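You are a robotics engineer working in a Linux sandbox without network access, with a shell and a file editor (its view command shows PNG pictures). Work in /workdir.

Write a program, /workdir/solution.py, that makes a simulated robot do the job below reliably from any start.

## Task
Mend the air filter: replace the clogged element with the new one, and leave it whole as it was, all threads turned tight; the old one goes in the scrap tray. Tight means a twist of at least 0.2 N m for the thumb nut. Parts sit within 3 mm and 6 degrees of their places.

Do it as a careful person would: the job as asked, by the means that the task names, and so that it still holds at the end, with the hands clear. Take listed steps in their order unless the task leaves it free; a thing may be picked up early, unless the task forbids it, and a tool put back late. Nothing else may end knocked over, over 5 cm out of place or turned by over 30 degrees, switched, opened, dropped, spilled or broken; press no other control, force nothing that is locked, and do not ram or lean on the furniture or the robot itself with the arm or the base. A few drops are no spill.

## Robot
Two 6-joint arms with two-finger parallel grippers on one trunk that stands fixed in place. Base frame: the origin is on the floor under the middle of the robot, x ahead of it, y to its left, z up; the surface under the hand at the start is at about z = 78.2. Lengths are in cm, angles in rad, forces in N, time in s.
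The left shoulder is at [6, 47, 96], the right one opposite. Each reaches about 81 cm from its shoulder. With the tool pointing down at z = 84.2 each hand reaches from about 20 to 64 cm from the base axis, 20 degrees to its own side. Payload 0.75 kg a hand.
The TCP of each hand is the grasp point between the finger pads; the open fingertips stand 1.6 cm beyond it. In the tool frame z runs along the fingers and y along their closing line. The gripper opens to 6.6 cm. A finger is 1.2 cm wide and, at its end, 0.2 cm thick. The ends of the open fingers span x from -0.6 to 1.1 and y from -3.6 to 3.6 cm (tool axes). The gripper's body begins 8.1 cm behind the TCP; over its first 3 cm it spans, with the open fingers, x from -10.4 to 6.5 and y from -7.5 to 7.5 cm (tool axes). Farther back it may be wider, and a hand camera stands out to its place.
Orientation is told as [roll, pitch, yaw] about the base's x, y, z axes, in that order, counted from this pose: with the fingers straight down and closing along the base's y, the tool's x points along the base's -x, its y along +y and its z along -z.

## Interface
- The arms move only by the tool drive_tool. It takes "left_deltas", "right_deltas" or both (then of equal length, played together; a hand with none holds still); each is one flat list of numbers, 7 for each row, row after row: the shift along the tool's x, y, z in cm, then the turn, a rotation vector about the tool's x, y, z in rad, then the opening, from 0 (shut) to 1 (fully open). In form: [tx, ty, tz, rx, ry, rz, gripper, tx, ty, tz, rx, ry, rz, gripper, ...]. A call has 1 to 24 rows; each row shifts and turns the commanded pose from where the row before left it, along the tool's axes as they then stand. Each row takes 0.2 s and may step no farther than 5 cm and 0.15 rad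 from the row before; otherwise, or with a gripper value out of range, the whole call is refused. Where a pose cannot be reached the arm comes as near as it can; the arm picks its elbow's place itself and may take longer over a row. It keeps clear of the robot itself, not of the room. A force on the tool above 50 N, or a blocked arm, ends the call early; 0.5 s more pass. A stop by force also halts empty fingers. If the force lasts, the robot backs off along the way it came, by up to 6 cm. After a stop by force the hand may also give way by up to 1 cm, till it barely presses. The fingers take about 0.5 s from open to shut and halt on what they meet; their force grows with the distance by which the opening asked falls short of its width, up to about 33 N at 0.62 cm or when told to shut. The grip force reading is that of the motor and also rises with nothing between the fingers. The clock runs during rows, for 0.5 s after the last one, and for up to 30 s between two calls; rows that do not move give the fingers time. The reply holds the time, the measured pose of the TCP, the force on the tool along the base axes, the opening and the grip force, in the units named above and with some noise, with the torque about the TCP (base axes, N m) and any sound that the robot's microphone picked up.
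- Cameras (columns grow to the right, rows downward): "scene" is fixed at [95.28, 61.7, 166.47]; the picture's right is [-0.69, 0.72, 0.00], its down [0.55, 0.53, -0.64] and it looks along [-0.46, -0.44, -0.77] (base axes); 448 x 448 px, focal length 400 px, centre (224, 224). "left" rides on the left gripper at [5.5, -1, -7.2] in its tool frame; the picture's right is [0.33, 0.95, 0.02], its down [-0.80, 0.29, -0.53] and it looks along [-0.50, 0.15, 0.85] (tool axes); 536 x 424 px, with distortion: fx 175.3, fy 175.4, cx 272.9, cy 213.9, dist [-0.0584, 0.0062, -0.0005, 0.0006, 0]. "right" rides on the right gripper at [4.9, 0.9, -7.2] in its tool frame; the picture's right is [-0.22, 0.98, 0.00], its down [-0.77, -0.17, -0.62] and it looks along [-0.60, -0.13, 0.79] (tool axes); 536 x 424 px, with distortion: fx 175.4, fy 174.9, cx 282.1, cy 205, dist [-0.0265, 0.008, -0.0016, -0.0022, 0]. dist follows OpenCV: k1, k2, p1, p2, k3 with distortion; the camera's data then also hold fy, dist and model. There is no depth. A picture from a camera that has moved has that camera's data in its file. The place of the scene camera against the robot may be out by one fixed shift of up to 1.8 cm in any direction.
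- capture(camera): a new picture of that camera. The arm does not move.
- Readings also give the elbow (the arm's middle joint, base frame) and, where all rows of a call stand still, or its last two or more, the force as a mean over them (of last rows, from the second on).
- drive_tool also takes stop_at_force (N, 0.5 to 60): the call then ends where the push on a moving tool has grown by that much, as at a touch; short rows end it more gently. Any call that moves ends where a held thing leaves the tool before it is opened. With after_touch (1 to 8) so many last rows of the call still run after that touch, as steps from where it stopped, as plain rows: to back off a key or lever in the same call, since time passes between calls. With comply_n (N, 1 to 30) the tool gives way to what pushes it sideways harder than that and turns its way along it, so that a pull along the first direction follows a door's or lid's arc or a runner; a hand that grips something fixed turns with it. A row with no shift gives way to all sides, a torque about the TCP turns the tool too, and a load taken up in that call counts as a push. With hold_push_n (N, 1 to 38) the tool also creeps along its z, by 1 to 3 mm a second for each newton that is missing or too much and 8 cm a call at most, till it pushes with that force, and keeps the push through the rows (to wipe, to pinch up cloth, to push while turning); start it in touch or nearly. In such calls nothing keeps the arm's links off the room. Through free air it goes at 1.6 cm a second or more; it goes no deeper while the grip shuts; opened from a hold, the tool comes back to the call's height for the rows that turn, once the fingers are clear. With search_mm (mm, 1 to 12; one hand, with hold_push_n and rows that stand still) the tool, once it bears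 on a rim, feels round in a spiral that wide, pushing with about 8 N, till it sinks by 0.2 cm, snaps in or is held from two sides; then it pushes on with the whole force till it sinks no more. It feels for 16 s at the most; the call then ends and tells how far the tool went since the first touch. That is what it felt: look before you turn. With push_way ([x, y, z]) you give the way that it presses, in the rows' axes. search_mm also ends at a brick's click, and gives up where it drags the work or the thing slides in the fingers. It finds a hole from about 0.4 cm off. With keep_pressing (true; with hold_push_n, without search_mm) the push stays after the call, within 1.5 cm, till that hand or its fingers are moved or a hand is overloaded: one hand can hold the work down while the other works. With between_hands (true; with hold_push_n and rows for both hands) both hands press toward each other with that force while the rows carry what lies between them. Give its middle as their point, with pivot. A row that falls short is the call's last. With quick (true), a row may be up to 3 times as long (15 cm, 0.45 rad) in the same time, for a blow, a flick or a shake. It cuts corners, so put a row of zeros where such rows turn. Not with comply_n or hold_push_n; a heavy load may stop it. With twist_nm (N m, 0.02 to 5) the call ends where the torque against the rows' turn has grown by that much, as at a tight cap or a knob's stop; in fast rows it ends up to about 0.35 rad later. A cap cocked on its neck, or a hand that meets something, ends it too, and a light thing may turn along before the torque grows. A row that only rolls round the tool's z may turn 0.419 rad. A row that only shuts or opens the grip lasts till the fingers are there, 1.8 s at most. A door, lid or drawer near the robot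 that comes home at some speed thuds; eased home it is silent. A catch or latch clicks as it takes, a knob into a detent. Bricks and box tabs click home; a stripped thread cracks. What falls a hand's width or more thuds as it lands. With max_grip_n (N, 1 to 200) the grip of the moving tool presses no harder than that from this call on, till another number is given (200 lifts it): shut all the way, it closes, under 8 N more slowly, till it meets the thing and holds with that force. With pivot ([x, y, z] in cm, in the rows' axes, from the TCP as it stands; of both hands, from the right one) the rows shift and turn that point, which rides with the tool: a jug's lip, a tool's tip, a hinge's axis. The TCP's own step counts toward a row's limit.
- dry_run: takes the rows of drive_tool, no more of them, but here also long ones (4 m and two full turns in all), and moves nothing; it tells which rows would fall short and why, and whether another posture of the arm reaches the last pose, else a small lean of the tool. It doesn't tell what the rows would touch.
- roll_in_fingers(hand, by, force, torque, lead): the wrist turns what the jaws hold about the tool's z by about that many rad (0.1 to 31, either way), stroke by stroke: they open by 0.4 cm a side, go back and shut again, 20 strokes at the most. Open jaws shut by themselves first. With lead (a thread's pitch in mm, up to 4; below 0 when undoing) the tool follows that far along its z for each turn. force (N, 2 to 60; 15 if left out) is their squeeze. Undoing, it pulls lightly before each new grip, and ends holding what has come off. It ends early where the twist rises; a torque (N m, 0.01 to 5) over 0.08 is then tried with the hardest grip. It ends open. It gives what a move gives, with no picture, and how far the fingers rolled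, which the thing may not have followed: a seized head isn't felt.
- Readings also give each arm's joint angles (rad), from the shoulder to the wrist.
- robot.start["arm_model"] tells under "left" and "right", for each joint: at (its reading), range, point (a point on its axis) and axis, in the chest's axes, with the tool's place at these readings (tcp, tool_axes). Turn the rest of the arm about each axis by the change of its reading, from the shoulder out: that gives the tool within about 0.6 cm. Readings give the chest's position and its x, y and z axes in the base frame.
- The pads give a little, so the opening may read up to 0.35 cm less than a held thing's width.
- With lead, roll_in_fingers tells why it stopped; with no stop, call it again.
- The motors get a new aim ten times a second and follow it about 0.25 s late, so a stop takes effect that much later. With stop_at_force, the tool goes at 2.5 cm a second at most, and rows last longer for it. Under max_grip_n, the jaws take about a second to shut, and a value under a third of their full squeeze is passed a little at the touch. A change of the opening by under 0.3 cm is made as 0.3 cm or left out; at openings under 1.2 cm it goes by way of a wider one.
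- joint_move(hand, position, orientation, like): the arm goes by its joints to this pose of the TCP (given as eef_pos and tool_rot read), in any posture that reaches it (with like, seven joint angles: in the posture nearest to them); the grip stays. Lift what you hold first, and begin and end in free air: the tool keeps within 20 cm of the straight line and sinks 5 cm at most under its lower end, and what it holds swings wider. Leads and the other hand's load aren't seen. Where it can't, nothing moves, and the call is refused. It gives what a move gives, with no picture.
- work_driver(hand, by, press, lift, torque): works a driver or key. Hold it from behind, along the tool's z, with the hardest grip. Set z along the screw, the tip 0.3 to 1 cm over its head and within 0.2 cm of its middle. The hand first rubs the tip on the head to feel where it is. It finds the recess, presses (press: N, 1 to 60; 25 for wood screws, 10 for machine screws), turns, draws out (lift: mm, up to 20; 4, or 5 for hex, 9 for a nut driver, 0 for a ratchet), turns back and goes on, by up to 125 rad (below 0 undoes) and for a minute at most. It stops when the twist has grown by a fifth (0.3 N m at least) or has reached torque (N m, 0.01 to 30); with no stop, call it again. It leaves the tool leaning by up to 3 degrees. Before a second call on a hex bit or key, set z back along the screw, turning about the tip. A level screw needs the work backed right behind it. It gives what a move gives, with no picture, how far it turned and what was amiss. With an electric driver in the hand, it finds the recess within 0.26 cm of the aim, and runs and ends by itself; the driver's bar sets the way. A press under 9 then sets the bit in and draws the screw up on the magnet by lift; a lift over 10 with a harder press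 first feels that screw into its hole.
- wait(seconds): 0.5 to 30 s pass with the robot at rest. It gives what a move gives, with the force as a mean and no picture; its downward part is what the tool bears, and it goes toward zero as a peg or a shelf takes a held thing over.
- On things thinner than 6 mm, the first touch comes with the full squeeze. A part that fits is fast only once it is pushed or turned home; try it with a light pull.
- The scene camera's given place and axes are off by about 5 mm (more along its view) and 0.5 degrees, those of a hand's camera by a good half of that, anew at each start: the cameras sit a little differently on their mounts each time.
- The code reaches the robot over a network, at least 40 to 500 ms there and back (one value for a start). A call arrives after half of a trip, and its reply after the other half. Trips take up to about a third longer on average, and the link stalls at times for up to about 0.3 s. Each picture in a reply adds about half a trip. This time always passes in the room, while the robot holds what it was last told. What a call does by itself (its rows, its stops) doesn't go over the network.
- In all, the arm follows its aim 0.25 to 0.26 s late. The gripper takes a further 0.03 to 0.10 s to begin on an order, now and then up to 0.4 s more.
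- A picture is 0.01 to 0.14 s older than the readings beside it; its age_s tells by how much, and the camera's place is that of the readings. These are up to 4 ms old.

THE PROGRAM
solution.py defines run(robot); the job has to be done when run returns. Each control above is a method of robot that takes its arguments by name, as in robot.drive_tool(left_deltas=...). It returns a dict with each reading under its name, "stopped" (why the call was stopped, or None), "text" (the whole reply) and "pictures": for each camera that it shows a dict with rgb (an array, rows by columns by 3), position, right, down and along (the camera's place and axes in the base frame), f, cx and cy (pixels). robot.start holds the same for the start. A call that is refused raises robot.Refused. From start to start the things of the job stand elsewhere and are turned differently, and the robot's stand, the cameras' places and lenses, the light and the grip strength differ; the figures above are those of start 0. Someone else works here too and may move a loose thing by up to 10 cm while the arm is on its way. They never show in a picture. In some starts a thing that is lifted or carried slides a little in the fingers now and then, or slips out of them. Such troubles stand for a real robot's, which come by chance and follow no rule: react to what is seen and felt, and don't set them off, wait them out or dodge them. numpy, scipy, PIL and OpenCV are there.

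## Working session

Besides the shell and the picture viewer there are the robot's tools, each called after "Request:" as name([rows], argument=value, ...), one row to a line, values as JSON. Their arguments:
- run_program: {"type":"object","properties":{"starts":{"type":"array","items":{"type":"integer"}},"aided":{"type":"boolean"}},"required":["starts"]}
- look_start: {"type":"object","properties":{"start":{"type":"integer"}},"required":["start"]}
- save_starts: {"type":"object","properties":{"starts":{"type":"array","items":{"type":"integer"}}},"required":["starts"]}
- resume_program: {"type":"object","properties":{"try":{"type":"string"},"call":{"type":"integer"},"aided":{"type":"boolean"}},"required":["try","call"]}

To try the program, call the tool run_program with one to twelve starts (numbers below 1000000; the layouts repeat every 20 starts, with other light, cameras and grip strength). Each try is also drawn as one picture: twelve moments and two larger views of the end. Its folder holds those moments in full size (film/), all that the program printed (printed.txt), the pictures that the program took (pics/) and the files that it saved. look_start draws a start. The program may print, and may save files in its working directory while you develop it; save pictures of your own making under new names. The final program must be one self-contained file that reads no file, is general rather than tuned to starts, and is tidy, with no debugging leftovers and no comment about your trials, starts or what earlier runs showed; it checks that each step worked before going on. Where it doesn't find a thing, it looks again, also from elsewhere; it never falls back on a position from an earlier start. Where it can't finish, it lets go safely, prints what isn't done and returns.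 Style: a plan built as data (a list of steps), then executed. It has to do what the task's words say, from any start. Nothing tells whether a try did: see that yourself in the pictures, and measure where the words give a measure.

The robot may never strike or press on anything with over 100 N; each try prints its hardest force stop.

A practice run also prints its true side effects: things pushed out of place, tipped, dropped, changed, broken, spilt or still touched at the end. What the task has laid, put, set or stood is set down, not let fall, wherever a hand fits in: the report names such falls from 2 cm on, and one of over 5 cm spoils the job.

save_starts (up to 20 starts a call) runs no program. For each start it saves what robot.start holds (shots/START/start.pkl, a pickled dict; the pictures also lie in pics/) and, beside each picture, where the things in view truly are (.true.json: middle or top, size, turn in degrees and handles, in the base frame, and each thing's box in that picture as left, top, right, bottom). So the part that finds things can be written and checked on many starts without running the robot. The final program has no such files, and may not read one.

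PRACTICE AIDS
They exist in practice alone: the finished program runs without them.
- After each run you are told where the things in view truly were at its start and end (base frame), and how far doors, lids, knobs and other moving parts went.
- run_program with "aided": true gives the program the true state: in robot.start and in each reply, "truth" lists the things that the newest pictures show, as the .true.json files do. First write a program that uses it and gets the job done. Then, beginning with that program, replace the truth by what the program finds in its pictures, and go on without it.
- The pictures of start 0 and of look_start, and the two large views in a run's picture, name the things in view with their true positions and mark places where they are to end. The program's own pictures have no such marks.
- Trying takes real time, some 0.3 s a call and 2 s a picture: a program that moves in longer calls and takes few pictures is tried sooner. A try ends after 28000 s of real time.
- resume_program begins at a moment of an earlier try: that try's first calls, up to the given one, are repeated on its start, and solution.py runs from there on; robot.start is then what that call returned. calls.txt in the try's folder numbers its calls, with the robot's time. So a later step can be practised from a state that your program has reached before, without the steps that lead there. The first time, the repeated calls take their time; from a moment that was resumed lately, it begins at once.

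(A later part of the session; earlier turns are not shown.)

View /workdir/pics/z035.png

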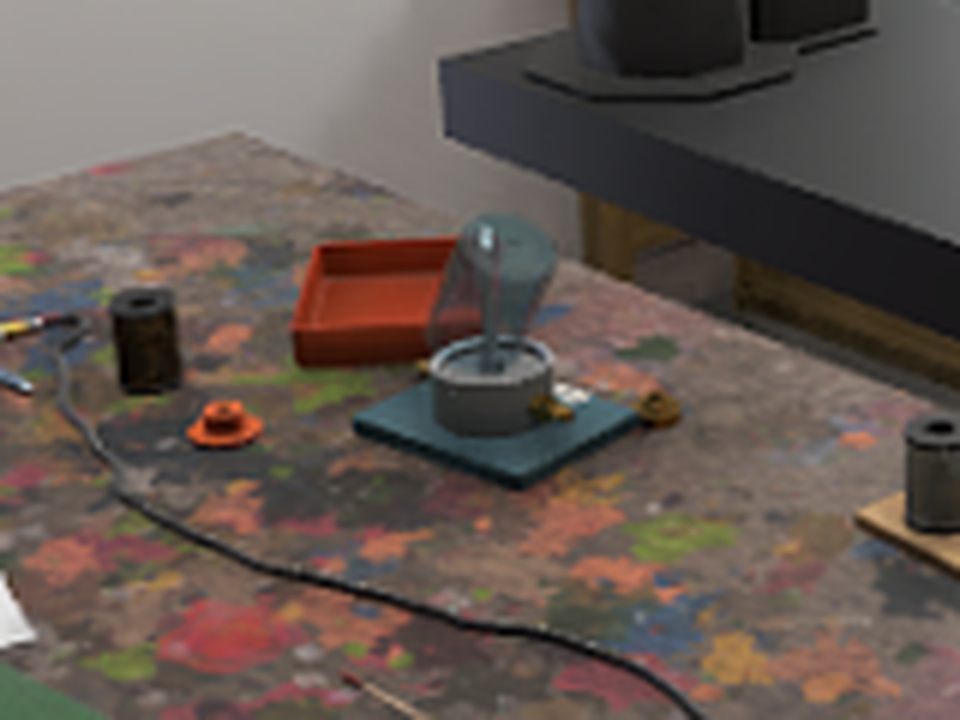

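```bash
cd /workdir && sed -n 470,960p solution.py
```

```text
ROUGH_BENCH_HEIGHT = 78.2


class Bench:
    """A map of the bench top, whose pattern tells where pictures were truly taken."""

    def __init__(self):
        self.height = ROUGH_BENCH_HEIGHT
        self.cells = np.stack(np.meshgrid(np.arange(MAP_SHAPE[1]), np.arange(MAP_SHAPE[0])), -1)
        self.tones = np.zeros(MAP_SHAPE + (3,), np.float32)
        self.bare = np.zeros(MAP_SHAPE, bool)

    def points(self, cells, above=0.0):
        flat = MAP_CORNER + CELL * np.asarray(cells, float)
        return np.concatenate([flat, np.full_like(flat[..., :1], self.height + above)], -1)

    @staticmethod
    def cells_of(points):
        return (np.asarray(points)[..., :2] - MAP_CORNER) / CELL

    def from_above(self, view):
        """The view's colours laid onto the map, and the cells that it covers."""
        reach = 1.5 * (view.eye[2] - self.height) + 2
        near = norm(self.cells - self.cells_of(view.eye)) < reach / CELL
        pixels = np.full(MAP_SHAPE + (2,), -9, np.float32)
        pixels[near] = view.project(self.points(self.cells[near]))
        clear = cv2.erode(view.clear, disc(4))
        return (cv2.remap(view.image, pixels, None, cv2.INTER_LINEAR),
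                cv2.remap(clear, pixels, None, cv2.INTER_NEAREST))

    def texture(self, view):
        colours, covered = self.from_above(view)
        weight = covered.astype(np.float32)

        def smooth(values, width):
            return (cv2.GaussianBlur(values * weight, (0, 0), width)
                    / (cv2.GaussianBlur(weight, (0, 0), width) + 1e-4))

        grey = np.log(colours.mean(2) + 10)
        detail = smooth(grey, 0.9) - smooth(grey, 5)
        detail /= np.sqrt(smooth(detail ** 2, 8) + 0.015 ** 2)
        return np.clip(128 + 45 * detail * weight, 0, 255).astype(np.uint8), cv2.erode(covered, disc(7))

    @staticmethod
    def track(source, target, cells, levels):
        if cells is None or len(cells) == 0:
            return np.zeros((0, 2)), np.zeros((0, 2))
        found, ok, error = cv2.calcOpticalFlowPyrLK(source, target, cells, None, winSize=(19, 19), maxLevel=levels)
        good = (ok.ravel() > 0) & (error.ravel() < 20)
        return cells[good, 0], found[good, 0]

    def survey(self, views, arms):
        """Match the views with each other, calibrate the arms by them and draw the map."""
        def sights(i, j, a, b):
            return i, j, views[i].directions(self.points(a)), views[j].directions(self.points(b))

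        features = [cv2.SIFT_create(700).detectAndCompute(*self.texture(view)) for view in views]
        pairs = []
        for i, j in itertools.combinations(range(len(views)), 2):
            if min(len(features[i][0]), len(features[j][0])) < 16:
                continue
            matches = [a for a, b in cv2.BFMatcher().knnMatch(features[i][1], features[j][1], k=2)
                       if a.distance < 0.75 * b.distance]
            if len(matches) < 16:
                continue
            a = np.array([features[i][0][m.queryIdx].pt for m in matches])
            b = np.array([features[j][0][m.trainIdx].pt for m in matches])
            flat = (cv2.findHomography(a, b, cv2.RANSAC, 2.0)[1].ravel() > 0) & (norm(a - b) < 10 / CELL)
            if flat.sum() > 15:
                pairs.append(sights(i, j, a[flat], b[flat]))
        if len(pairs) < 2 * len(views):
            raise Failure('the bench shows too little pattern to calibrate the arms')
        self.adjust(views, pairs, 0.15)
        textures = [self.texture(view) for view in views]
        fine = []
        for i, j, _, _ in pairs:
            corners = cv2.goodFeaturesToTrack(textures[i][0], 250, 0.05, 10, blockSize=9,
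                                              mask=textures[i][1] * textures[j][1])
            fine.append(sights(i, j, *self.track(textures[i][0], textures[j][0], corners, 1)))
        self.adjust(views, fine, 0.04)
        linked = [views[k] for k in sorted({k for pair in pairs for k in pair[:2]})]
        self.calibrate(linked, arms)
        for view in views:
            matched = view.pose
            view.arm.place_view(view)
            if view in linked and norm(gap(matched, view.pose)[:3]) < 0.3:
                view.pose = matched
        self.draw(views)

    def adjust(self, views, pairs, noise):
        """Shift and turn the cameras until matched sights meet on the bench top."""
        count = len(views)
        origins = np.array([view.eye for view in views])
        heights = np.tile([0, 0, 1.0, 0, 0, 0], count)
        for stage in range(9):
            drift = np.c_[[view.eye for view in views] - origins, np.zeros((count, 3))].ravel()
            normal = np.eye(6 * count) + 1e6 * np.outer(heights, heights)
            slope = normal @ drift
            for i, j, *sights in pairs:
                spots, derivatives = [], []
                for view, local, sign in zip((views[i], views[j]), sights, (1, -1)):
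                    rays = local @ view.pose[:3, :3].T
                    rays *= (self.height - view.eye[2]) / rays[:, 2:]
                    slide = np.zeros((len(rays), 2, 3))
                    slide[:, :, :2], slide[:, :, 2] = np.eye(2), -rays[:, :2] / rays[:, 2:]
                    spots.append((view.eye + rays)[:, :2])
                    derivatives += [sign * slide, sign * np.cross(rays[:, None], slide)]
                miss = spots[0] - spots[1]
                weight = 1 / noise / (1 + (norm(miss) / (noise * (1 + 20 * 0.4 ** stage))) ** 2)
                rows = (np.concatenate(derivatives, 2) * weight[:, None, None]).reshape(-1, 12)
                index = np.r_[6 * i:6 * i + 6, 6 * j:6 * j + 6]
                normal[np.ix_(index, index)] += rows.T @ rows
                slope[index] += rows.T @ (miss * weight[:, None]).ravel()
            for view, step in zip(views, -np.linalg.solve(normal, slope).reshape(count, 6)):
                view.pose = nudged(view.pose, step)

    def calibrate(self, views, arms):
        """Fit joint offsets and camera mounts, and tie the map to the base frame."""
        spread = np.r_[np.tile(np.repeat([0.05, 1.5, 0.3, 0.006, 0.015], [6, 3, 3, 3, 2]), 2), 3, 3, 3, 0.1, 0.1]
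        middle = np.array([40.0, 0.0, self.height])
        matched = [view.pose for view in views]
        reads = [view.told @ inverse(view.arm.told_mount) for view in views]

        def misses(x, weights):
            values = x * spread
            for arm, v in zip(arms, values[:34].reshape(2, 17)):
                arm.offsets, arm.shift, arm.flex = v[:6], v[6:9], v[15:]
                arm.mount = nudged(arm.told_mount, v[9:15])
            swivel, out = rot_z(values[37]), []
            for view, camera, read in zip(views, matched, reads):
                view.pose = pose(middle + values[34:37] + (1 + values[38]) * swivel @ (camera[:3, 3] - middle),
                                 swivel @ camera[:3, :3])
                tool = view.arm.corrected(read, view.joints)
                out.append(np.r_[gap(view.pose, tool @ view.arm.mount) / np.repeat([0.02, 0.0006], 3),
                                 (tool[:3, 3] - read[:3, 3]) / 1.0])
            return np.r_[(np.array(out) * weights[:, None]).ravel(), x]

        x, weights = np.zeros(len(spread)), np.ones(len(views))
        for _ in range(3):
            x = least_squares(misses, x, args=(weights,), method='lm', max_nfev=400).x
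            errors = norm(misses(x, np.ones(len(views)))[:-len(x)].reshape(-1, 9)[:, :6])
            weights = 1 / np.hypot(1, errors / (2 * np.median(errors) + 1)) ** 2
        if np.median(errors) > 12:
            raise Failure('the arms could not be calibrated')
        self.height += x[36] * spread[36]

    def draw(self, views):
        """The map: its colours, and where the views agree on a bare, flat top."""
        textures = [self.texture(view) for view in views]
        details = [(image.astype(np.int16) - 128) * covered for image, covered in textures]
        covers = [covered for _, covered in textures]
        weights = np.array(covers, np.float32)
        for _ in range(3):
            total, agreeing = sum(detail * weight for detail, weight in zip(details, weights)), 0
            for detail, weight, covered in zip(details, weights, covers):
                agreement = likeness(detail.astype(np.float32), total - detail * weight, 4) * covered
                weight[:] = np.clip(agreement, 0.05, 1) ** 4 * covered
                agreeing += agreement > 0.75
        self.bare = (agreeing >= 3) & (agreeing >= 0.4 * sum(covers))
        for weight, covered in zip(weights, covers):
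            weight += 0.1 * covered
        weights = weights[..., None]
        for _ in range(4):
            tones = sum(self.tones_in(view)[0] * w for view, w in zip(views, weights)) / (weights.sum(0) + 1e-9)
            self.tones = tones - np.median(tones[self.bare], 0)

    def tones_in(self, view):
        """The view on the map as red-green, green-blue and lightness, freed of its colour cast."""
        colours, covered = self.from_above(view)
        red, green, blue = np.log(colours + 8).transpose(2, 0, 1)
        tones = np.dstack([red - green, green - blue, (red + green + blue) / 3])
        common = self.bare & (covered > 0)
        if common.any():
            tones -= np.median((tones - self.tones)[common], 0)
        return tones, covered.astype(np.float32)

    def votes(self, views, measure, above):
        """Per cell, the mean measure of what the views show that far above the bench."""
        total = np.zeros(MAP_SHAPE + (2,), np.float32)
        for view in views:
            tones, covered = self.tones_in(view)
            shrink = 1 - above / (view.eye[2] - self.height)
            total += cv2.warpAffine(np.dstack([measure(tones) * covered, covered]),
                                    np.c_[shrink * np.eye(2), (1 - shrink) * self.cells_of(view.eye)],
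                                    MAP_SHAPE[::-1])
        return total[..., 0] / (total[..., 1] + 0.5)

    def changed(self, tones):
        """A measure of how much a view differs from the map."""
        return np.clip(norm(cv2.GaussianBlur(tones - self.tones, (0, 0), 1.0)) / 0.25 - 0.3, 0, 1)


def likeness(a, b, width):
    """Local correlation of two patterns that vary about zero."""
    def smooth(values):
        return cv2.GaussianBlur(values, (0, 0), width)
    return smooth(a * b) / np.sqrt(smooth(a * a) * smooth(b * b) + 1e-12)


# ---------------------------------------------------------------- round parts

class Part:
    """A round part: drums (radius, bottom, top) on one axis, and the mouths of bores (radius, height).

    Sizes are those of the full-size filter, times the scale found in the pictures.  The
    pose has its origin in the middle of the underside and its z along the axis.  `handle`
    is the radius and height at which it is gripped, `seat` its height in the filter, and
    `gates` are the heights at which it can catch on its way down there.  `hues` are the
    least and the most red-green and green-blue of a part that has a colour of its own.
    """

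    def __init__(self, name, drums, bores, handle=(0, 0), seat=0.0, gates=(), hues=None, glassy=False, scale=1.0):
        self.name, self.hues, self.glassy, self.pose = name, hues, glassy, None
        self.drums, self.bores, self.handle, self.seat, self.gates = (
            scale * np.array(sizes, float) for sizes in (drums, bores, handle, seat, gates))
        self.radius, _, self.height = self.drums.max(0)
        self.rest = self.seat               # the height to which it sinks by its own weight
        self.screens = []                   # the parts that may hide this one
        self.squat = self.height < 1.5 * self.radius
        self.reversible = np.allclose(self.drums[:, 0], self.drums[::-1, 0])

    @property
    def middle(self):
        return apply(self.pose, [0, 0, self.height / 2])

    @property
    def lowest(self):
        return self.rims(self.pose)[:, 2].min()

    @property
    def tilt(self):
        return angle_between(self.pose[:3, 2], UP)

    @property
    def hold(self):
        """Radius and height at which to grip the part now: by its widest drum if that covers the handle."""
        radius, bottom, top = max(self.drums, key=first)
        return (radius, (bottom + top) / 2) if self.squat and self.tilt > 1 else self.handle

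    def flipped(self, at):
        return at @ pose(self.height * UP, rot_y(np.pi))

    def rims(self, at):
        """Points round the drums' ends."""
        return apply(at, np.vstack([radius * circle(24) + z * UP for radius, *ends in self.drums for z in ends]))

    def distance(self, points):
        local = apply(inverse(self.pose), points)[..., None, :]
        radius, bottom, top = self.drums.T
        beyond = np.maximum(bottom - local[..., 2], local[..., 2] - top)
        return np.maximum(norm(local[..., :2]) - radius, beyond).min(-1)

    def hides(self, points, eye, at, grown=0.0):
        """Which of these points the part, in pose `at`, hides from the eye."""
        start = apply(inverse(at), points)
        way = apply(inverse(at), eye) - start
        rise = np.where(abs(way[..., 2]) < 1e-6, 1e-6, way[..., 2])
        nearest = -(start[..., :2] * way[..., :2]).sum(-1) / ((way[..., :2] ** 2).sum(-1) + 1e-9)
        hidden = np.zeros(start.shape[:-1], bool)
        for radius, bottom, top in self.drums + [grown, -grown, grown]:
            a, b = (bottom - start[..., 2]) / rise, (top - start[..., 2]) / rise
            enter, leave = np.maximum(np.minimum(a, b), 0), np.minimum(np.maximum(a, b), 1)
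            passing = start[..., :2] + np.clip(nearest, enter, leave)[..., None] * way[..., :2]
            hidden |= (enter < leave) & (norm(passing) < radius)
        return hidden

    def outline(self, at, eye, spacing):
        """Points and tangents, in the part's own axes, of the edges that the eye can see."""
        local_eye, edges = apply(inverse(at), eye), []
        for radius, z in [(radius, z) for radius, *ends in self.drums for z in ends] + list(self.bores):
            count = int(2 * np.pi * max(radius, 1.5 if self.glassy else 0.6) / spacing)
            edges.append([radius * circle(count) + z * UP, np.cross(UP, circle(count))])
        for (radius, bottom, top), side in itertools.product(self.drums, (1, -1)):
            if norm(local_eye[:2]) > 1.1 * radius:
                a = np.arctan2(local_eye[1], local_eye[0]) + side * np.arccos(radius / norm(local_eye[:2]))
                z = np.arange(bottom + spacing / 2, top - spacing / 4, spacing)[:, None]
                edges.append(np.broadcast_arrays(radius * rot_z(a)[:, 0] + z * UP, UP))
        edges = np.concatenate(edges, 1)
        return edges[:, ~self.hides(edges[0], local_eye, np.eye(4), -0.02)]

    def edges(self, view, at, spacing=0.2):
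        """The outline's points in the part's axes, their pixels and their normals there."""
        local, tangents = self.outline(at, view.eye, spacing)
        pixels, ahead = view.project(apply(at, [local, local + 0.02 * tangents]))
        seen = view.sees(pixels)
        for other in self.screens:
            if other.pose is not None:
                seen &= ~other.hides(apply(at, local), view.eye, other.pose, -0.03)
        return local[seen], pixels[seen], (unit(ahead - pixels)[:, ::-1] * [1, -1])[seen]


def outline_scores(part, at, views, shifts, spacing=0.35):
    """How well the part's outline, moved by each of the shifts, lies on edges: 0 to 1."""
    total, count = np.zeros(len(shifts)), 10
    for view in views:
        local, _, normals = part.edges(view, at, spacing)
        x, y = normals.T
        contrast = sample(view.contrast, view.project(apply(at, local) + shifts[:, None]))
        total += (contrast * np.c_[x * x - y * y, 2 * x * y]).sum((1, 2))
        count += len(local)
    return total / count


def outline_score(part, at, views):
    return float(outline_scores(part, at, views, np.zeros((1, 3)), 0.2)[0])


def hues_at(points, views):
    """Red-green and green-blue of these points, wherever the views show them."""
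    colours = [sample(view.image, view.project(points))[view.sees(view.project(points))] for view in views]
    return -np.diff(np.log(np.vstack(colours + [np.zeros((0, 3))]) + 8))


def blueness_of_top(part, at, views):
    """How blue the part's upper face looks: the glass is thickest at its closed end."""
    face = np.vstack([share * part.radius * circle(16) for share in (0.4, 0.6, 0.8)]) + part.height * UP
    hues = hues_at(apply(at, face), views)
    return -hues.sum() / (len(hues) + 1)


def share_in_colour(part, at, views):
    """How much of the part shows its own colour."""
    hues = hues_at(0.7 * part.rims(at) + 0.3 * apply(at, part.height / 2 * UP), views)
    return ((part.hues[0] < hues) & (hues < part.hues[1])).all(1).sum() / (len(hues) + 1)


def box_of_shifts(reach, step):
    axes = [step * np.arange(-round(r / step), round(r / step) + 1) for r in reach]
    return np.stack(np.meshgrid(*axes), -1).reshape(-1, 3)


def best_shift(part, at, views, shifts):
    scores = outline_scores(part, at, views, shifts)
    return shifted(at, shifts[scores.argmax()])


def nearest_edges(view, pixels, normals, reach):
    """For each pixel, how far along its normal the likeliest edge lies, and its weight."""
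    steps = np.arange(-reach - 1, reach + 1.01, 0.25)
    lines = pixels[:, None] + steps[None, :, None] * normals[:, None]
    aside = (normals[:, ::-1] * [1, -1])[:, None]
    profile = sum(sample(view.image, lines + k * aside) for k in (-1, 0, 1)) / 3
    strength = norm(profile[:, 6:] - profile[:, :-6]) / 1.5
    steps, inner = steps[4:-4], strength[:, 1:-1]
    peaks = (inner >= strength[:, :-2]) & (inner > strength[:, 2:]) & view.sees(lines[:, 4:-4])
    merit = peaks * np.sqrt(inner) * np.exp(-0.7 * (steps / reach) ** 2)
    best, rows = merit.argmax(1), np.arange(len(pixels))
    found = (inner * peaks)[rows, best]
    return steps[best], found ** 2 / (found ** 2 + 6 ** 2)


def fit_part(part, guess, views, spread, start=None, axes=np.eye(3), reaches=(3, 2, 1.5, 1.5)):
    """The pose near the guess that puts the part's outline on the pictures' edges.

    `spread` tells how far off the guess may be: shift and turn along `axes`, then size.
    Returns the pose and the factor by which the part seems larger than thought.
    """
    spread = np.array(spread, float)
    middle = np.array([0, 0, part.height / 2])

    def posed(x):
        values = x * spread
        turned = turn(axes @ values[3:6]) @ guess[:3, :3]
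        return pose(apply(guess, middle) + axes @ values[:3] - turned @ middle, turned), 1 + values[6]

    x = np.zeros(7)
    if start is not None:
        x[:3] = (apply(start, middle) - apply(guess, middle)) @ axes / spread[:3]
        x[3:6] = turn_vector(turn_onto(guess[:3, 2], start[:3, 2])) @ axes / spread[3:6]
    for reach in reaches:
        at, size = posed(x)
        found = []
        for view in views:
            local, _, normals = part.edges(view, at)
            if len(local) > 5:
                pixels = view.project(apply(at, local * size))
                offsets, weights = nearest_edges(view, pixels, normals, reach)
                found.append((view, local, pixels + offsets[:, None] * normals, normals, weights))
        if not found:
            break

        def misses(x):
            at, size = posed(x)
            return np.concatenate([((view.project(apply(at, local * size)) - target) * normals).sum(1)
                                   for view, local, target, normals, _ in found])

        trust = np.concatenate([item[4] for item in found])
        slopes = np.array([(misses(x + 1e-3 * unit_step) - misses(x)) / 1e-3 for unit_step in np.eye(7)]).T
        for _ in range(4):
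            miss = misses(x)
            weighted = slopes.T * trust / (1 + (miss / (0.35 * reach)) ** 2)
            x = x - np.linalg.solve(weighted @ slopes + np.eye(7), weighted @ miss + x)
    return posed(x)


# ---------------------------------------------------------------- square things

class Block:
    """A thing made of boxes (x from, x to, y from, y to, top) that stand on the bench.

    It is known by its outline and by its tone, give or take `leeway`, at the height `level`.
    """

    def __init__(self, name, boxes, level, tone, leeway, most_turn=np.pi / 2):
        self.name, self.boxes, self.level, self.most_turn = name, np.array(boxes, float), level, most_turn
        self.tone, self.leeway = np.float32(tone), np.float32(leeway)
        self.pose = None

    def beside(self, local):
        x, y = local[..., :1], local[..., 1:2]
        x0, x1, y0, y1, _ = self.boxes.T
        return np.maximum(np.maximum(x0 - x, x - x1), np.maximum(y0 - y, y - y1))

    def distance(self, points):
        local = apply(inverse(self.pose), points)
        return np.maximum(self.beside(local), local[..., 2:] - self.boxes[:, 4]).min(-1)

    def corners(self):
        """Those of the first box."""
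        x0, x1, y0, y1, top = self.boxes[0]
        return apply(self.pose, list(itertools.product((x0, x1), (y0, y1), (0, top))))

    def height_under(self, points):
        return ((self.beside(apply(inverse(self.pose), points)) < 0) * self.boxes[:, 4]).max(-1)

    def likeness(self, tones):
        squares = np.square((tones - self.tone) / self.leeway)
        return np.exp(-0.5 * (squares * squares).sum(-1))

    def find(self, bench, views, allowed):
        """Take the pose in the allowed cells where the tone best fills the outline, if any does."""
        votes = cv2.pyrDown(bench.votes(views, self.likeness, self.level))
        allowed, best = allowed[::2, ::2], 0.2
        found = None
        around = box_of_shifts((15, 15, 0), 2 * CELL).reshape(121, 121, 3)
        for yaw in np.arange(-self.most_turn, self.most_turn, 0.04):
            local = around @ rot_z(yaw)
            outside = self.beside(local).min(-1)
            weights = outside * np.exp(-0.5 * outside ** 2) * (abs(local[..., 1]) < 9)
            inner, outer = np.minimum(weights, 0), np.maximum(weights, 0)
            scores = cv2.filter2D(votes, -1, inner / inner.sum() - outer / outer.sum()) * allowed
            _, score, _, cell = cv2.minMaxLoc(scores)
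            if score > best:
                best, found = score, pose(bench.points(2 * np.array(cell)), rot_z(yaw))
        if found is not None:
            self.pose = found
        return found is not None


# ---------------------------------------------------------------- the things of this job

STUD_TOP = 12.75
ELEMENT = dict(drums=[(1.9, 0, 0.3), (1.8, 0.3, 4.9), (1.9, 4.9, 5.2)], bores=[(0.8, 0), (0.8, 5.2)],
               handle=(1.85, 3.7), seat=4.0, gates=[STUD_TOP, 5.2])
PARTS = {
    'base': dict(drums=[(3.4, 1.2, 4.6), (0.3, 4.6, STUD_TOP)], bores=[(3.0, 4.6)]),
    'clogged element': ELEMENT,
    'new element': ELEMENT,
    'retainer': dict(drums=[(2.0, 0, 0.45), (1.08, 0.45, 1.7)], bores=[(0.4, 0), (0.4, 1.7)],
                     handle=(1.08, 1.45), seat=9.2, gates=[STUD_TOP], hues=[(0.38, 0.15), (1.3, 1.5)]),
    'bowl': dict(drums=[(2.78, 0, 7.1), (2.52, 7.1, 7.37)], bores=[(0.48, 7.37)],
                 handle=(2.8, 5.8), seat=4.0, gates=[5.6], glassy=True),
    'thumb nut': dict(drums=[(0.75, 0, 0.6), (1.46, 0.6, 1.5)], bores=[(0.38, 0), (0.38, 1.5)],
                      handle=(1.46, 1.05), seat=11.4, gates=[STUD_TOP], hues=[(0.0, 0.35), (0.47, 2.0)]),
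}
BASE_EDGES = dict(drums=[(0.3, 4.6, STUD_TOP)], bores=[(3.0, 4.6), (3.4, 4.6)])   # those that always show
BLOCKS = {
    'leaflet': dict(boxes=[(-10 + 2 * k, 10, 0, 45, 3.6 * (k + 1)) for k in range(8)], level=0.3,
                    tone=(-0.15, -0.12, 0.8), leeway=(0.14, 0.17, 0.5), most_turn=0.5),
    'plate': dict(boxes=[(-6.3, 6.3, -4.8, 4.8, 1.15), (-6, 6, -1, 1, 3.2)], level=1.15,
                  tone=(-0.36, -0.16, 0), leeway=(0.2, 0.19, 0.6)),
    'board': dict(boxes=[(-5.5, 5.5, -4.5, 4.5, 0.9)], level=0.9,
                  tone=(0.1, 0.23, 0.35), leeway=(0.13, 0.2, 0.3)),
    'scrap tray': dict(boxes=[(-7.5, 7.5, -6, 6, 0.4), (-7.5, -7, -6, 6, 3), (7, 7.5, -6, 6, 3),
                              (-7.5, 7.5, -6, -5.5, 3), (-7.5, 7.5, 5.5, 6, 3)], level=2.2,
                       tone=(0.9, -0.1, -0.2), leeway=(0.48, 0.4, 1.0)),
}


# ---------------------------------------------------------------- the scene

# How far off a guess at a part's pose may be (see fit_part).
FIXED = 1e-4
STANDING = (0.5, 0.5, 0.01, FIXED, FIXED, FIXED, 0.02)
UPRIGHT = (0.5, 0.5, 0.5, FIXED, FIXED, FIXED, FIXED)
LOOSE = (0.5, 0.5, 0.4, 0.2, 0.2, 0.2, FIXED)
HELD = (0.3, 0.1, 0.3, 0.005, 0.1, 0.005, FIXED)


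def convincing(part, score, strict=False):
    return score > (0.36 if not part.glassy else 0.31 if strict else 0.25)
```

```bash
cd /workdir && sed -n 960,1380p solution.py
```

```text
    return score > (0.36 if not part.glassy else 0.31 if strict else 0.25)


class Scene:
    """Where the things are, and how to find them in pictures."""

    def __init__(self, bench, views):
        self.bench = bench
        self.blocks = {name: Block(name, **kind) for name, kind in BLOCKS.items()}
        self.plate, self.tray = self.blocks['plate'], self.blocks['scrap tray']
        self.spots = bench.points(bench.cells)
        flat = cv2.morphologyEx(bench.bare.astype(np.uint8), cv2.MORPH_OPEN, disc(2 / CELL))
        patches = cv2.findContours(flat, cv2.RETR_EXTERNAL, cv2.CHAIN_APPROX_SIMPLE)[0]
        sure, likely = (cv2.fillConvexPoly(np.zeros_like(flat), cv2.convexHull(border), 1)
                        for border in (max(patches, key=cv2.contourArea), np.vstack(patches)))
        self.room = self.bare_room(sure > 0)
        self.open = np.ones(MAP_SHAPE, bool)
        leaflet = self.blocks['leaflet']
        if leaflet.find(bench, views, self.spots[..., 1] > 10):
            local = apply(inverse(leaflet.pose), self.spots)
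            self.open = (local[..., 1] < 0) | (abs(local[..., 0]) > 10)
        self.top = self.open & (cv2.dilate(likely, disc(2 / CELL)) > 0)
        for block in (self.plate, self.tray):
            if not block.find(bench, views, self.open):
                raise Failure(f'the {block.name} is not to be seen')
        self.blocks['board'].find(bench, views, self.open)
        self.scale, foot = self.measure_filter(views)
        self.parts = {name: Part(name, scale=self.scale, **kind) for name, kind in PARTS.items()}
        self.base, self.nut = self.parts['base'], self.parts['thumb nut']
        for part in self.parts.values():
            part.screens = [other for other in self.parts.values() if other is not part and not other.glassy]
            if part.name != 'new element':
                part.pose = shifted(foot, part.seat * UP)
        self.base_edges = Part('base', scale=self.scale, **BASE_EDGES)
        self.base_edges.screens = self.base.screens

    def measure_filter(self, views):
        """The whole filter's size and the pose of its foot."""
        drums = [drum for name in ('base', 'clogged element', 'retainer', 'thumb nut') for drum in PARTS[name]['drums']]
        foot, shifts = pose(self.plate.pose[:3, 3]), box_of_shifts((0.9, 0.9, 0), 0.15)
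        models = {scale: Part('filter', drums, PARTS['base']['bores'], scale=scale)
                  for scale in np.arange(0.88, 1.1, 0.0125)}
        scale = max(models, key=lambda s: outline_scores(models[s], foot, views, shifts).max())
        foot, size = fit_part(models[scale], foot, views, (1, 1, 0.1, FIXED, FIXED, FIXED, 0.01),
                              start=best_shift(models[scale], foot, views, shifts))
        return scale * size, foot

    def bare_room(self, top):
        """Per cell, how far it is to clutter, to a hose or, less a margin, to the bench's edge."""
        def distances(inside):
            return CELL * cv2.distanceTransform(inside.astype(np.uint8), cv2.DIST_L2, 5)

        dark = cv2.morphologyEx(self.bench.tones[..., 2], cv2.MORPH_BLACKHAT, disc(0.8 / CELL))
        around = box_of_shifts((3, 3, 0), CELL).reshape(49, 49, 3)
        lines = [np.uint8((abs(around @ rot_z(a)[0]) < 0.6 * CELL) & (norm(around) < 3))
                 for a in np.arange(0, np.pi, 0.1)]
        hoses = np.max([cv2.morphologyEx(dark, cv2.MORPH_OPEN, line) for line in lines], 0) > 1.5 * dark[top].mean()
        bare = cv2.morphologyEx(self.bench.bare.astype(np.uint8), cv2.MORPH_CLOSE, disc(0.6 / CELL)) > 0
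        return np.minimum(distances(bare & ~hoses), distances(top) - 4)

    # what is known
    def things(self):
        return [thing for thing in (*self.blocks.values(), *self.parts.values()) if thing.pose is not None]

    def support(self, part, point):
        """The height of what a part would rest on there."""
        tops = [self.bench.height + block.height_under(point) for block in self.things() if isinstance(block, Block)]
        stack = [other for other in self.parts.values() if other not in (part, self.base) and self.on_stud(other)]
        return max(tops + [other.pose[2, 3] + other.height for other in stack
                           if norm((point - other.middle)[:2]) < other.radius])

    def on_axis(self, height):
        return self.base.pose[:3, 3] + height * UP

    def on_stud(self, part):
        if part.pose is None:
            return False
        off = part.pose[:3, 3] - self.on_axis(self.base.height)
        return norm(off[:2]) < 0.8 and off[2] < -0.15 and part.tilt < 0.4

    def proud(self, part):
        """How far a part stands above its seat."""
        return part.pose[2, 3] - self.on_axis(part.seat)[2]

    def shift_filter(self, by):
        for part in [part for part in self.parts.values() if self.on_stud(part)]:
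            part.pose = shifted(part.pose, by)
        self.plate.pose[:2, 3] = self.base.pose[:2, 3]

    def let_fall(self, part):
        """Take a part to have come down right below where it was."""
        if norm((part.middle - self.on_axis(0))[:2]) < 1:
            part.pose = pose(self.on_axis(part.seat))
        else:
            part.pose = pose(np.r_[part.middle[:2], self.support(part, part.middle)])

    # finding things near where they were
    def refit_filter(self, views, reach=1.0):
        """Update the filter's place if the views show enough of its base about there."""
        model, before = self.base_edges, self.base.pose
        if sum(len(model.edges(view, before)[0]) for view in views) < 60:
            return False
        start = best_shift(model, before, views, box_of_shifts((reach, reach, 0), 0.125))
        found, _ = fit_part(model, start, views, STANDING)
        score = outline_score(model, found, views)
        if score > 0.44:
            self.shift_filter((found - before)[:3, 3] * [1, 1, 0])
        return score > 0.44

    def filter_turn(self, views):
        """How far the views show the filter to have been turned clockwise on the bench."""
        plate = copy.copy(self.plate)
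        plate.find(self.bench, views, norm((self.spots - self.on_axis(0))[..., :2]) < 0.4)
        along, across, _ = plate.pose[:3, 0] @ self.plate.pose[:3, :3]
        return -np.arctan2(across * np.sign(along), abs(along))

    def rating(self, part, at, views):
        """The outline's score, less for the wrong colour and for a pose that reaches into something solid."""
        body = np.vstack([part.rims(at), apply(at, part.height / 2 * UP)])
        sunk = self.bench.height - body[:, 2].min()
        if part.squat:
            sunk = max(sunk, *(-1.3 * other.distance(body).min() for other in part.screens if other.pose is not None))
        colour = share_in_colour(part, at, views) - 0.65 if part.hues else 0
        return outline_score(part, at, views) + 0.2 * colour - 0.6 * max(0, sunk - 0.4)

    def refit(self, part, views, any_way_up=False):
        """Update a part's pose if the views show it about where it is thought to be."""
        if self.on_stud(part) and not self.refit_filter(views):
            return False
        if part is self.base or part.glassy and self.on_stud(part) and len(views) == 1:
            return True
        guess = part.pose
        if len(views) == 1:
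            options = [(guess, (1, 1, 0), STANDING, 1.0)]
        else:
            options = [(guess, (0.75, 0.75, 0.75), LOOSE, 0.93)]
            if part.tilt < 0.45:
                options.append((pose(part.middle - part.height / 2 * UP), (0.75, 0.75, 0.75), UPRIGHT, 1.0))
        if any_way_up:
            _, lying = self.best_rest(part, part.middle, views, 2.7 if self.on_stud(part) else 1.35)
            options.append((lying, (0, 0, 0), LOOSE, 0.9))
        fits = []
        for at, reach, spread, favour in options:
            start = best_shift(part, at, views, box_of_shifts(reach, 0.125))
            found, _ = fit_part(part, start, views, spread, reaches=(4, 3, 2, 1.5, 1.5))
            fits.append((favour * self.rating(part, found, views), found))
        score, found = max(fits, key=first)
        faint = found[2, 2] < 0.9 and (part.glassy or len(views) == 1)      # on its side it shows fewer clear edges
        there = convincing(part, score * (1.45 if faint else 1), len(views) > 1)
        if there:
            part.pose = found
        return there

    @staticmethod
    def refit_held(part, views, tool):
        """The pose of a held part that may have slid or swung between the fingers, or None."""
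        pinch, fits = apply(tool, PINCH), []
        shifts = box_of_shifts((1.5, 0, 1.5), 0.1) @ tool[:3, :3].T
        starts = [part.pose] + [
            best_shift(part, pose(pinch, turn(swing * tool[:3, 1])) @ shifted(part.pose, -pinch), views, shifts)
            for swing in np.linspace(-0.45, 0.45, 7)]
        for start in starts:
            found, _ = fit_part(part, start, views, HELD, axes=tool[:3, :3])
            doubt = 0.03 * norm((found - part.pose)[:3, 3]) + 0.15 * norm((found - part.pose)[:3, 2])
            fits.append((outline_score(part, found, views) - doubt, found))
        score, found = max(fits, key=first)
        return found if convincing(part, 1.15 * score) else None

    # finding things anywhere
    def search_filter(self, views):
        if not self.plate.find(self.bench, views, self.open):
            return False
        self.shift_filter((self.plate.pose[:3, 3] - self.base.pose[:3, 3]) * [1, 1, 0])
        return self.refit_filter(views, 2.5)

    def candidates(self, part, views, last=None):
        """The likeliest poses of a part, the best first; `last` is where it was last."""
        known = [other for other in self.parts.values() if other is not part and other.pose is not None]
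        bodies = [rims for other in known for rims in other.rims(other.pose).reshape(len(other.drums), -1, 3)]
        if part.glassy:
            known += [self.plate, self.tray]
            bodies.append(self.plate.corners())
        views, fits = [view.without(bodies) for view in views], []
        for spot in self.blobs(part, views, last):
            near = sorted((view for view in views if view.sees(view.project(spot[None]))[0]),
                          key=lambda view: norm(view.eye - spot))[:6]
            score, found = self.best_rest(part, spot, near)
            score *= len(near) / (len(near) + 2)
            if part.glassy and near and blueness_of_top(part, found, near) < -0.25:
                continue
            body = np.vstack([part.rims(found), apply(found, part.height / 2 * UP)])
            if convincing(part, 1.6 * score) and all(other.distance(body).min() > -0.7 for other in known):
                fits.append((-score, found))
                if convincing(part, score) and not part.glassy:
                    break
        return [found for _, found in sorted(fits, key=first)[:3]]

    def blobs(self, part, views, last):
        """Places where the views show something of the part's size that the map doesn't."""
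        middle = part.height / 2 + 0.5
        votes = self.bench.votes(views, self.bench.changed, middle) ** (1 if part.glassy else 2)
        width = 0.5 * part.radius / CELL
        merit = (cv2.GaussianBlur(votes, (0, 0), width) - 0.8 * cv2.GaussianBlur(votes, (0, 0), 3 * width)) * self.top
        if last is not None:
            merit /= 1 + (norm(self.spots - last) / 18) ** 2
        for _ in range(8):
            spot = self.bench.points(cv2.minMaxLoc(merit)[3], middle)
            merit *= norm((self.spots - spot)[..., :2]) > 3
            yield spot

    def best_rest(self, part, spot, views, reach=2.7):
        """Score and pose of the way of lying near this spot that suits the views best."""
        shifts, fits = box_of_shifts((reach, reach, 0), reach / 9), []
        levels = {self.support(part, spot + aside) for aside in box_of_shifts((2, 2, 0), 2)}
        for tilt in np.linspace(0, np.pi, 9)[:5 if part.reversible else 9]:
            rough = []
            for heading in np.linspace(0, 2 * np.pi, int(28 * np.sin(tilt)) + 1, endpoint=False):
                axes = rot_z(heading) @ rot_y(tilt)
                at = pose(spot - axes[:, 2] * part.height / 2, axes)
                for level in sorted(levels, key=lambda z: abs(z + part.height / 2 + 0.5 - spot[2]))[:2]:
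                    at = shifted(at, (level - part.rims(at)[:, 2].min()) * UP)
                    scores = outline_scores(part, at, views, shifts)
                    rough.append((scores.max(), shifted(at, shifts[scores.argmax()])))
            fits += [fit_part(part, at, views, LOOSE, reaches=(4, 3, 2, 1.5, 1.5))[0]
                     for _, at in sorted(rough, key=first)[-2:]]
        if part.glassy and views:
            fits = [max(at, part.flipped(at), key=lambda at: blueness_of_top(part, at, views)) for at in fits]
            fits = [fit_part(part, at, views, LOOSE)[0] for at in fits]
        return max(((self.rating(part, found, views), found) for found in fits), key=first)


# ---------------------------------------------------------------- choosing poses and paths

BODY = np.array([(x, y, z) for x in np.linspace(-10.4, 6.5, 7) for y in np.linspace(-7.5, 7.5, 6) for z in (-8.1, -13)]
                + [(x, y, -6.5) for x in (4, 6.5) for y in (-2, 2)])
FINGER_EDGES = np.array([(x + wider * share, y + thicker * share, TIP - 6 * share)
                         for share in (0, 0.2, 0.4, 0.7, 1.0) for x, wider in ((-0.6, -1.3), (0.7, 2.0))
                         for y, thicker in ((0, 0.4), (0.3, 2.0))])
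ARM_RADIUS = 4.0
STAND_FRONT, STAND_TOP = 15.0, 92.0         # of the robot's own stand
TRAVEL_HEIGHT = 15.0                        # of fingertips and load: above the filter


def lean_of(tool):
    return angle_between(tool[:3, 2], -UP)


class Planner:
    """Rates and picks poses of the hands; a cost is infinite where a pose can't be taken."""

    def __init__(self, scene):
        self.scene = scene
        self.snags = []                     # arms and their joint angles where moves were stopped

    def clearances(self, arm, q, opening, ignore=(), load=np.zeros((0, 3))):
        """For the bench, the stand and each thing, its distances from the loaded fingers and from the arm."""
        elbow, wrist, tool = arm.chain(q + arm.joint_errors(q))
        fingers = FINGER_EDGES + [0, opening / 2, 0]
        fine = np.vstack([fingers, fingers * [1, -1, 1], load])
        links = np.linspace(wrist, elbow, 8)
        points = np.vstack([apply(tool, fine), apply(tool, BODY), links]) + arm.shift
        x, _, z = points.T
        distances = np.array([z - self.scene.bench.height, np.maximum(x - STAND_FRONT, z - STAND_TOP)]
                             + [thing.distance(points) for thing in self.scene.things() if thing not in ignore])
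        distances[:, -len(links):] -= ARM_RADIUS
        return distances[:, :len(fine)].min(1), distances[:, len(fine):].min(1)

    def cost(self, arm, tool, rise=0.0, opening=FULL_OPENING, ignore=()):
        """The cost of coming straight down by `rise` to this pose."""
        strain = arm.strain(tool)
        if np.isfinite(strain):
            strain = max(strain, arm.strain(shifted(tool, rise * UP)))
        q = arm.joints_for(tool)
        if not np.isfinite(strain) or abs(q[5]) > MAX_SPIN - 0.2:
            return np.inf
        fingers, body = self.clearances(arm, q, opening, ignore)
        if fingers.min() < 0.1 or body.min() < 0.6:
            return np.inf
        strain += sum(2 * max(0, 1 - norm(q - there) / 0.6) for snagged, there in self.snags if snagged is arm)
        return strain + np.maximum(1 - fingers[1:] / 1.5, 0).sum() + 2 * np.maximum(1 - body / 3, 0).sum()

    def rise(self, part, threaded):
        """How far a part is lifted to be free."""
        return self.scene.base.height - part.seat + 1.3 if threaded else max(part.height, 3.5) + 0.5

    @staticmethod
    def opening_for(part):
        return min(FULL_OPENING, 2 * part.hold[0] + 2.2 * part.hold[0] / part.radius)

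    def pinching(self, part, point, hand, opening):
        """The pose that pinches a point of a part, and how far it is raised to keep the tips off the ground."""
        tool, tips = pose(point - hand @ PINCH, hand), FINGER_EDGES[:4] + [0, opening / 2, 0]
        floor = max(part.lowest, self.scene.bench.height - 0.1) + 0.25
        short = max(0, floor - apply(tool, np.vstack([tips, tips * [1, -1, 1]]))[:, 2].min())
        return shifted(tool, short * UP), short

    def grasps(self, arm, part):
        """For each pitch of the hand against the part's axis: cost, tool pose, and the part in its axes."""
        axis, rise = part.pose[:3, 2], self.rise(part, self.scene.on_stud(part))
        frame = rot_z(np.arctan2(axis[1], axis[0])) @ rot_y(part.tilt)
        frames = [frame, frame @ rot_y(np.pi)] if part.reversible else [frame]
        for axes, pitch in itertools.product(frames, np.linspace(-np.pi, np.pi, 40, endpoint=False)):
            at, options = pose(part.middle - axes[:, 2] * part.height / 2, axes), []
            for heading in np.linspace(0, 2 * np.pi, 24 if part.tilt < 0.3 else 48, endpoint=False):
                hand = axes @ hand_axes(heading, pitch)
                if lean_of(pose(axes=hand)) < 1.15 and abs(hand[2, 1]) < (0.25 if part.squat else 0.65):
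                    tool, short = self.pinching(part, apply(at, part.hold[1] * UP), hand, 2 * part.hold[0])
                    cost = self.cost(arm, tool, rise, self.opening_for(part), [part])
                    options.append((cost + 3 * short + 4 * abs(hand[2, 1]) + lean_of(tool) ** 2, tool))
            cost, tool = min(options, key=first, default=(np.inf, None))
            if np.isfinite(cost):
                yield cost, tool, inverse(tool) @ at

    def any_grasp(self, arm, part):
        """Cost, tool pose and opening that bring a part between the fingers, however it lies."""
        options, rims = [(np.inf, None, None)], part.rims(part.pose) - part.middle
        for heading, lean, spin in itertools.product(np.arange(0, 2 * np.pi, 0.175), np.linspace(-1.2, 1.2, 17),
                                                     (0, -0.35, 0.35)):
            hand = hand_axes(heading, lean, spin)
            width = 2 * abs(rims @ hand[:, 1]).max()
            opening = min(width + 1.2, FULL_OPENING)
            tool, short = self.pinching(part, part.middle, hand, opening)
            if width < FULL_OPENING - 0.4 and short < 0.7:
                cost = self.cost(arm, tool, self.rise(part, False), opening, [part])
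                askew = abs(np.sin(2 * angle_between(hand[:, 1], part.pose[:3, 2])))
                options.append((cost + 3 * short + askew + 4 * abs(hand[2, 1]) + lean ** 2, tool, opening))
        return min(options, key=first)

    def placement(self, arm, part, grip, spot, threaded=False, tilts=(0.0,)):
        """Cost and pose of the tool for setting a part, held with this grip, down on a spot."""
        best, rise, opening = (np.inf, None), self.rise(part, threaded), self.opening_for(part)
        by_its_ends = abs(grip[1, 2]) > 0.8
        pitch = 0.4 if by_its_ends else np.arctan2(-grip[0, 2], -grip[2, 2])
        for tilt in tilts:
            lean = pitch - np.sign(pitch) * tilt
            if abs(lean) > 1.2 or 5 * tilt > best[0]:
                continue
            for heading in np.linspace(0, 2 * np.pi, 24, endpoint=False):
                tool = pose(axes=hand_axes(heading, lean))
                at = tool @ grip
                tool[:3, 3] = spot - np.r_[apply(at, part.height / 2 * UP)[:2], part.rims(at)[:, 2].min()]
                cost = self.cost(arm, shifted(tool, 0.2 * UP), rise, opening, [part]) + 5 * tilt + lean ** 2
                if tilt > 0.5 and np.isfinite(cost):
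                    regrasp = pose(tool[:3, 3], hand_axes(heading, -0.8 * np.sign(pitch)))
                    cost += min(4, self.cost(arm, shifted(regrasp, UP), rise, opening, [part]))
                best = min(best, (cost + 0.02 * abs(arm.joints_for(tool)[5]), tool), key=first)
        return best

    def free_spots(self, part, arms):
        """A few bare places with room for a part, handy for these arms and apart from the rest."""
        scene = self.scene
        spots = scene.spots[::8, ::8]
        room = scene.room[::8, ::8] - part.radius
        costs = 0.03 * norm(spots - scene.on_axis(0))
        for thing in scene.things():
            if isinstance(thing, Block):
                room = np.minimum(room, thing.distance(spots) - part.radius)
                costs += 0.2 * np.maximum(0, 0.4 * thing.boxes[:, 4].max() - thing.distance(spots))
            elif thing is not part:
                apart = norm((spots - thing.middle)[..., :2]) - thing.radius - part.radius
                room = np.minimum(room, apart - 1)
                costs += 0.15 * np.maximum(0, 4 + 0.3 * thing.height - apart)
        costs += np.where(room > 0.3, 0.5 * np.maximum(0, 2.5 - room), np.inf)
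        for arm in arms:
            costs += 0.12 * np.maximum(0, norm((spots - arm.shoulder)[..., :2]) - 54)
        for _ in range(4):
            index = np.unravel_index(costs.argmin(), costs.shape)
            if np.isfinite(costs[index]):
                yield costs[index], spots[index]
            costs[norm(spots - spots[index]) < 6] = np.inf

    def viewpoint(self, arm, point, distance, spin, load=None):
        """Cost and pose of the tool for looking at a point from about this distance, past its load."""
        options = []
        past = np.array([4.0, 0.0, load.height]) if load else np.zeros(3)
        for lean, farther, aside in itertools.product((0, 0.3, 0.6, 0.9, 1.15), (0, 4, 9), (0, -0.5, 0.5)):
            axes = hand_axes(arm.heading_to(point), lean, spin + aside)
            tool = pose(point - axes @ (past + (distance + farther) * UP), axes)
            cost = self.cost(arm, shifted(tool, -UP), 1.0, ignore=[load])
            options.append((cost + lean + 0.12 * farther + 0.5 * abs(aside), tool))
        return min(options, key=first)

    @staticmethod
    def raised(arm, tool, height):
        """The pose lifted to at least this height, and drawn in or leant as far as that takes."""
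        heading = rot_z(arm.heading_to(tool[:3, 3]))
        for back, lean in sorted(itertools.product(range(0, 24, 2), (0, 0.25, 0.5)), key=lambda o: o[0] + 40 * o[1]):
            above = nudged(tool, np.r_[max(0, height - tool[2, 3]) * UP - back * heading[:, 0], -lean * heading[:, 1]])
            if np.isfinite(arm.strain(above)):
                return above
        return tool

    def route(self, arm, goal, ignore=(), load=np.zeros((0, 3))):
        """Poses to swing through to the goal: as low as keeps clear of everything."""
        start, routes = arm.pose, []
        below = -min((np.vstack([load, TIP * UP]) @ tool[2, :3]).min() for tool in (start, goal))
        near = norm((goal - start)[:2, 3]) < 6
        for more in (-99, 0, 4, 8, 12)[0 if near else 1:]:
            height = self.scene.bench.height + TRAVEL_HEIGHT + below + more
            poses = [self.raised(arm, tool, height) for tool in (start, goal) if tool[2, 3] < height - 0.5] + [goal]
            joints = [arm.joints] + [arm.joints_for(tool) for tool in poses]
            least = np.inf
            for a, b in zip(joints, joints[1:]):
                for q in np.linspace(a, b, int(norm((b - a) * [30, 30, 20, 10, 10, 6])) + 2):
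                    least = min(least, np.min(self.clearances(arm, q, arm.opening, ignore, load)))
            routes.append((min(least, 2.0) - 0.1 * len(routes), poses))
            if least > 2:
                break
        return max(routes, key=first)[1]


# ---------------------------------------------------------------- handling

SURVEY = [  # x, y toward the arm's side, z, lean and spin of the poses that map the bench
    (33, 22, 106, 0.25, 0.3), (44, 14, 106, 0.3, -0.9), (49, 10, 100, 0.5, 0.0),
    (44, 2, 101, 0.45, 1.0), (38, -4, 101, 0.4, -0.5), (33, 4, 101, 0.0, 1.9),
    (34, 10, 100, 0.0, 0.4), (34, 10, 100, 0.0, -1.6), (27, 14, 101, -0.35, 0.0)]
REST = (26, 38, 110)
CARRYING_GRIP = 14
GUARD = dict(speed=2.5, stop_at_force=25)
```

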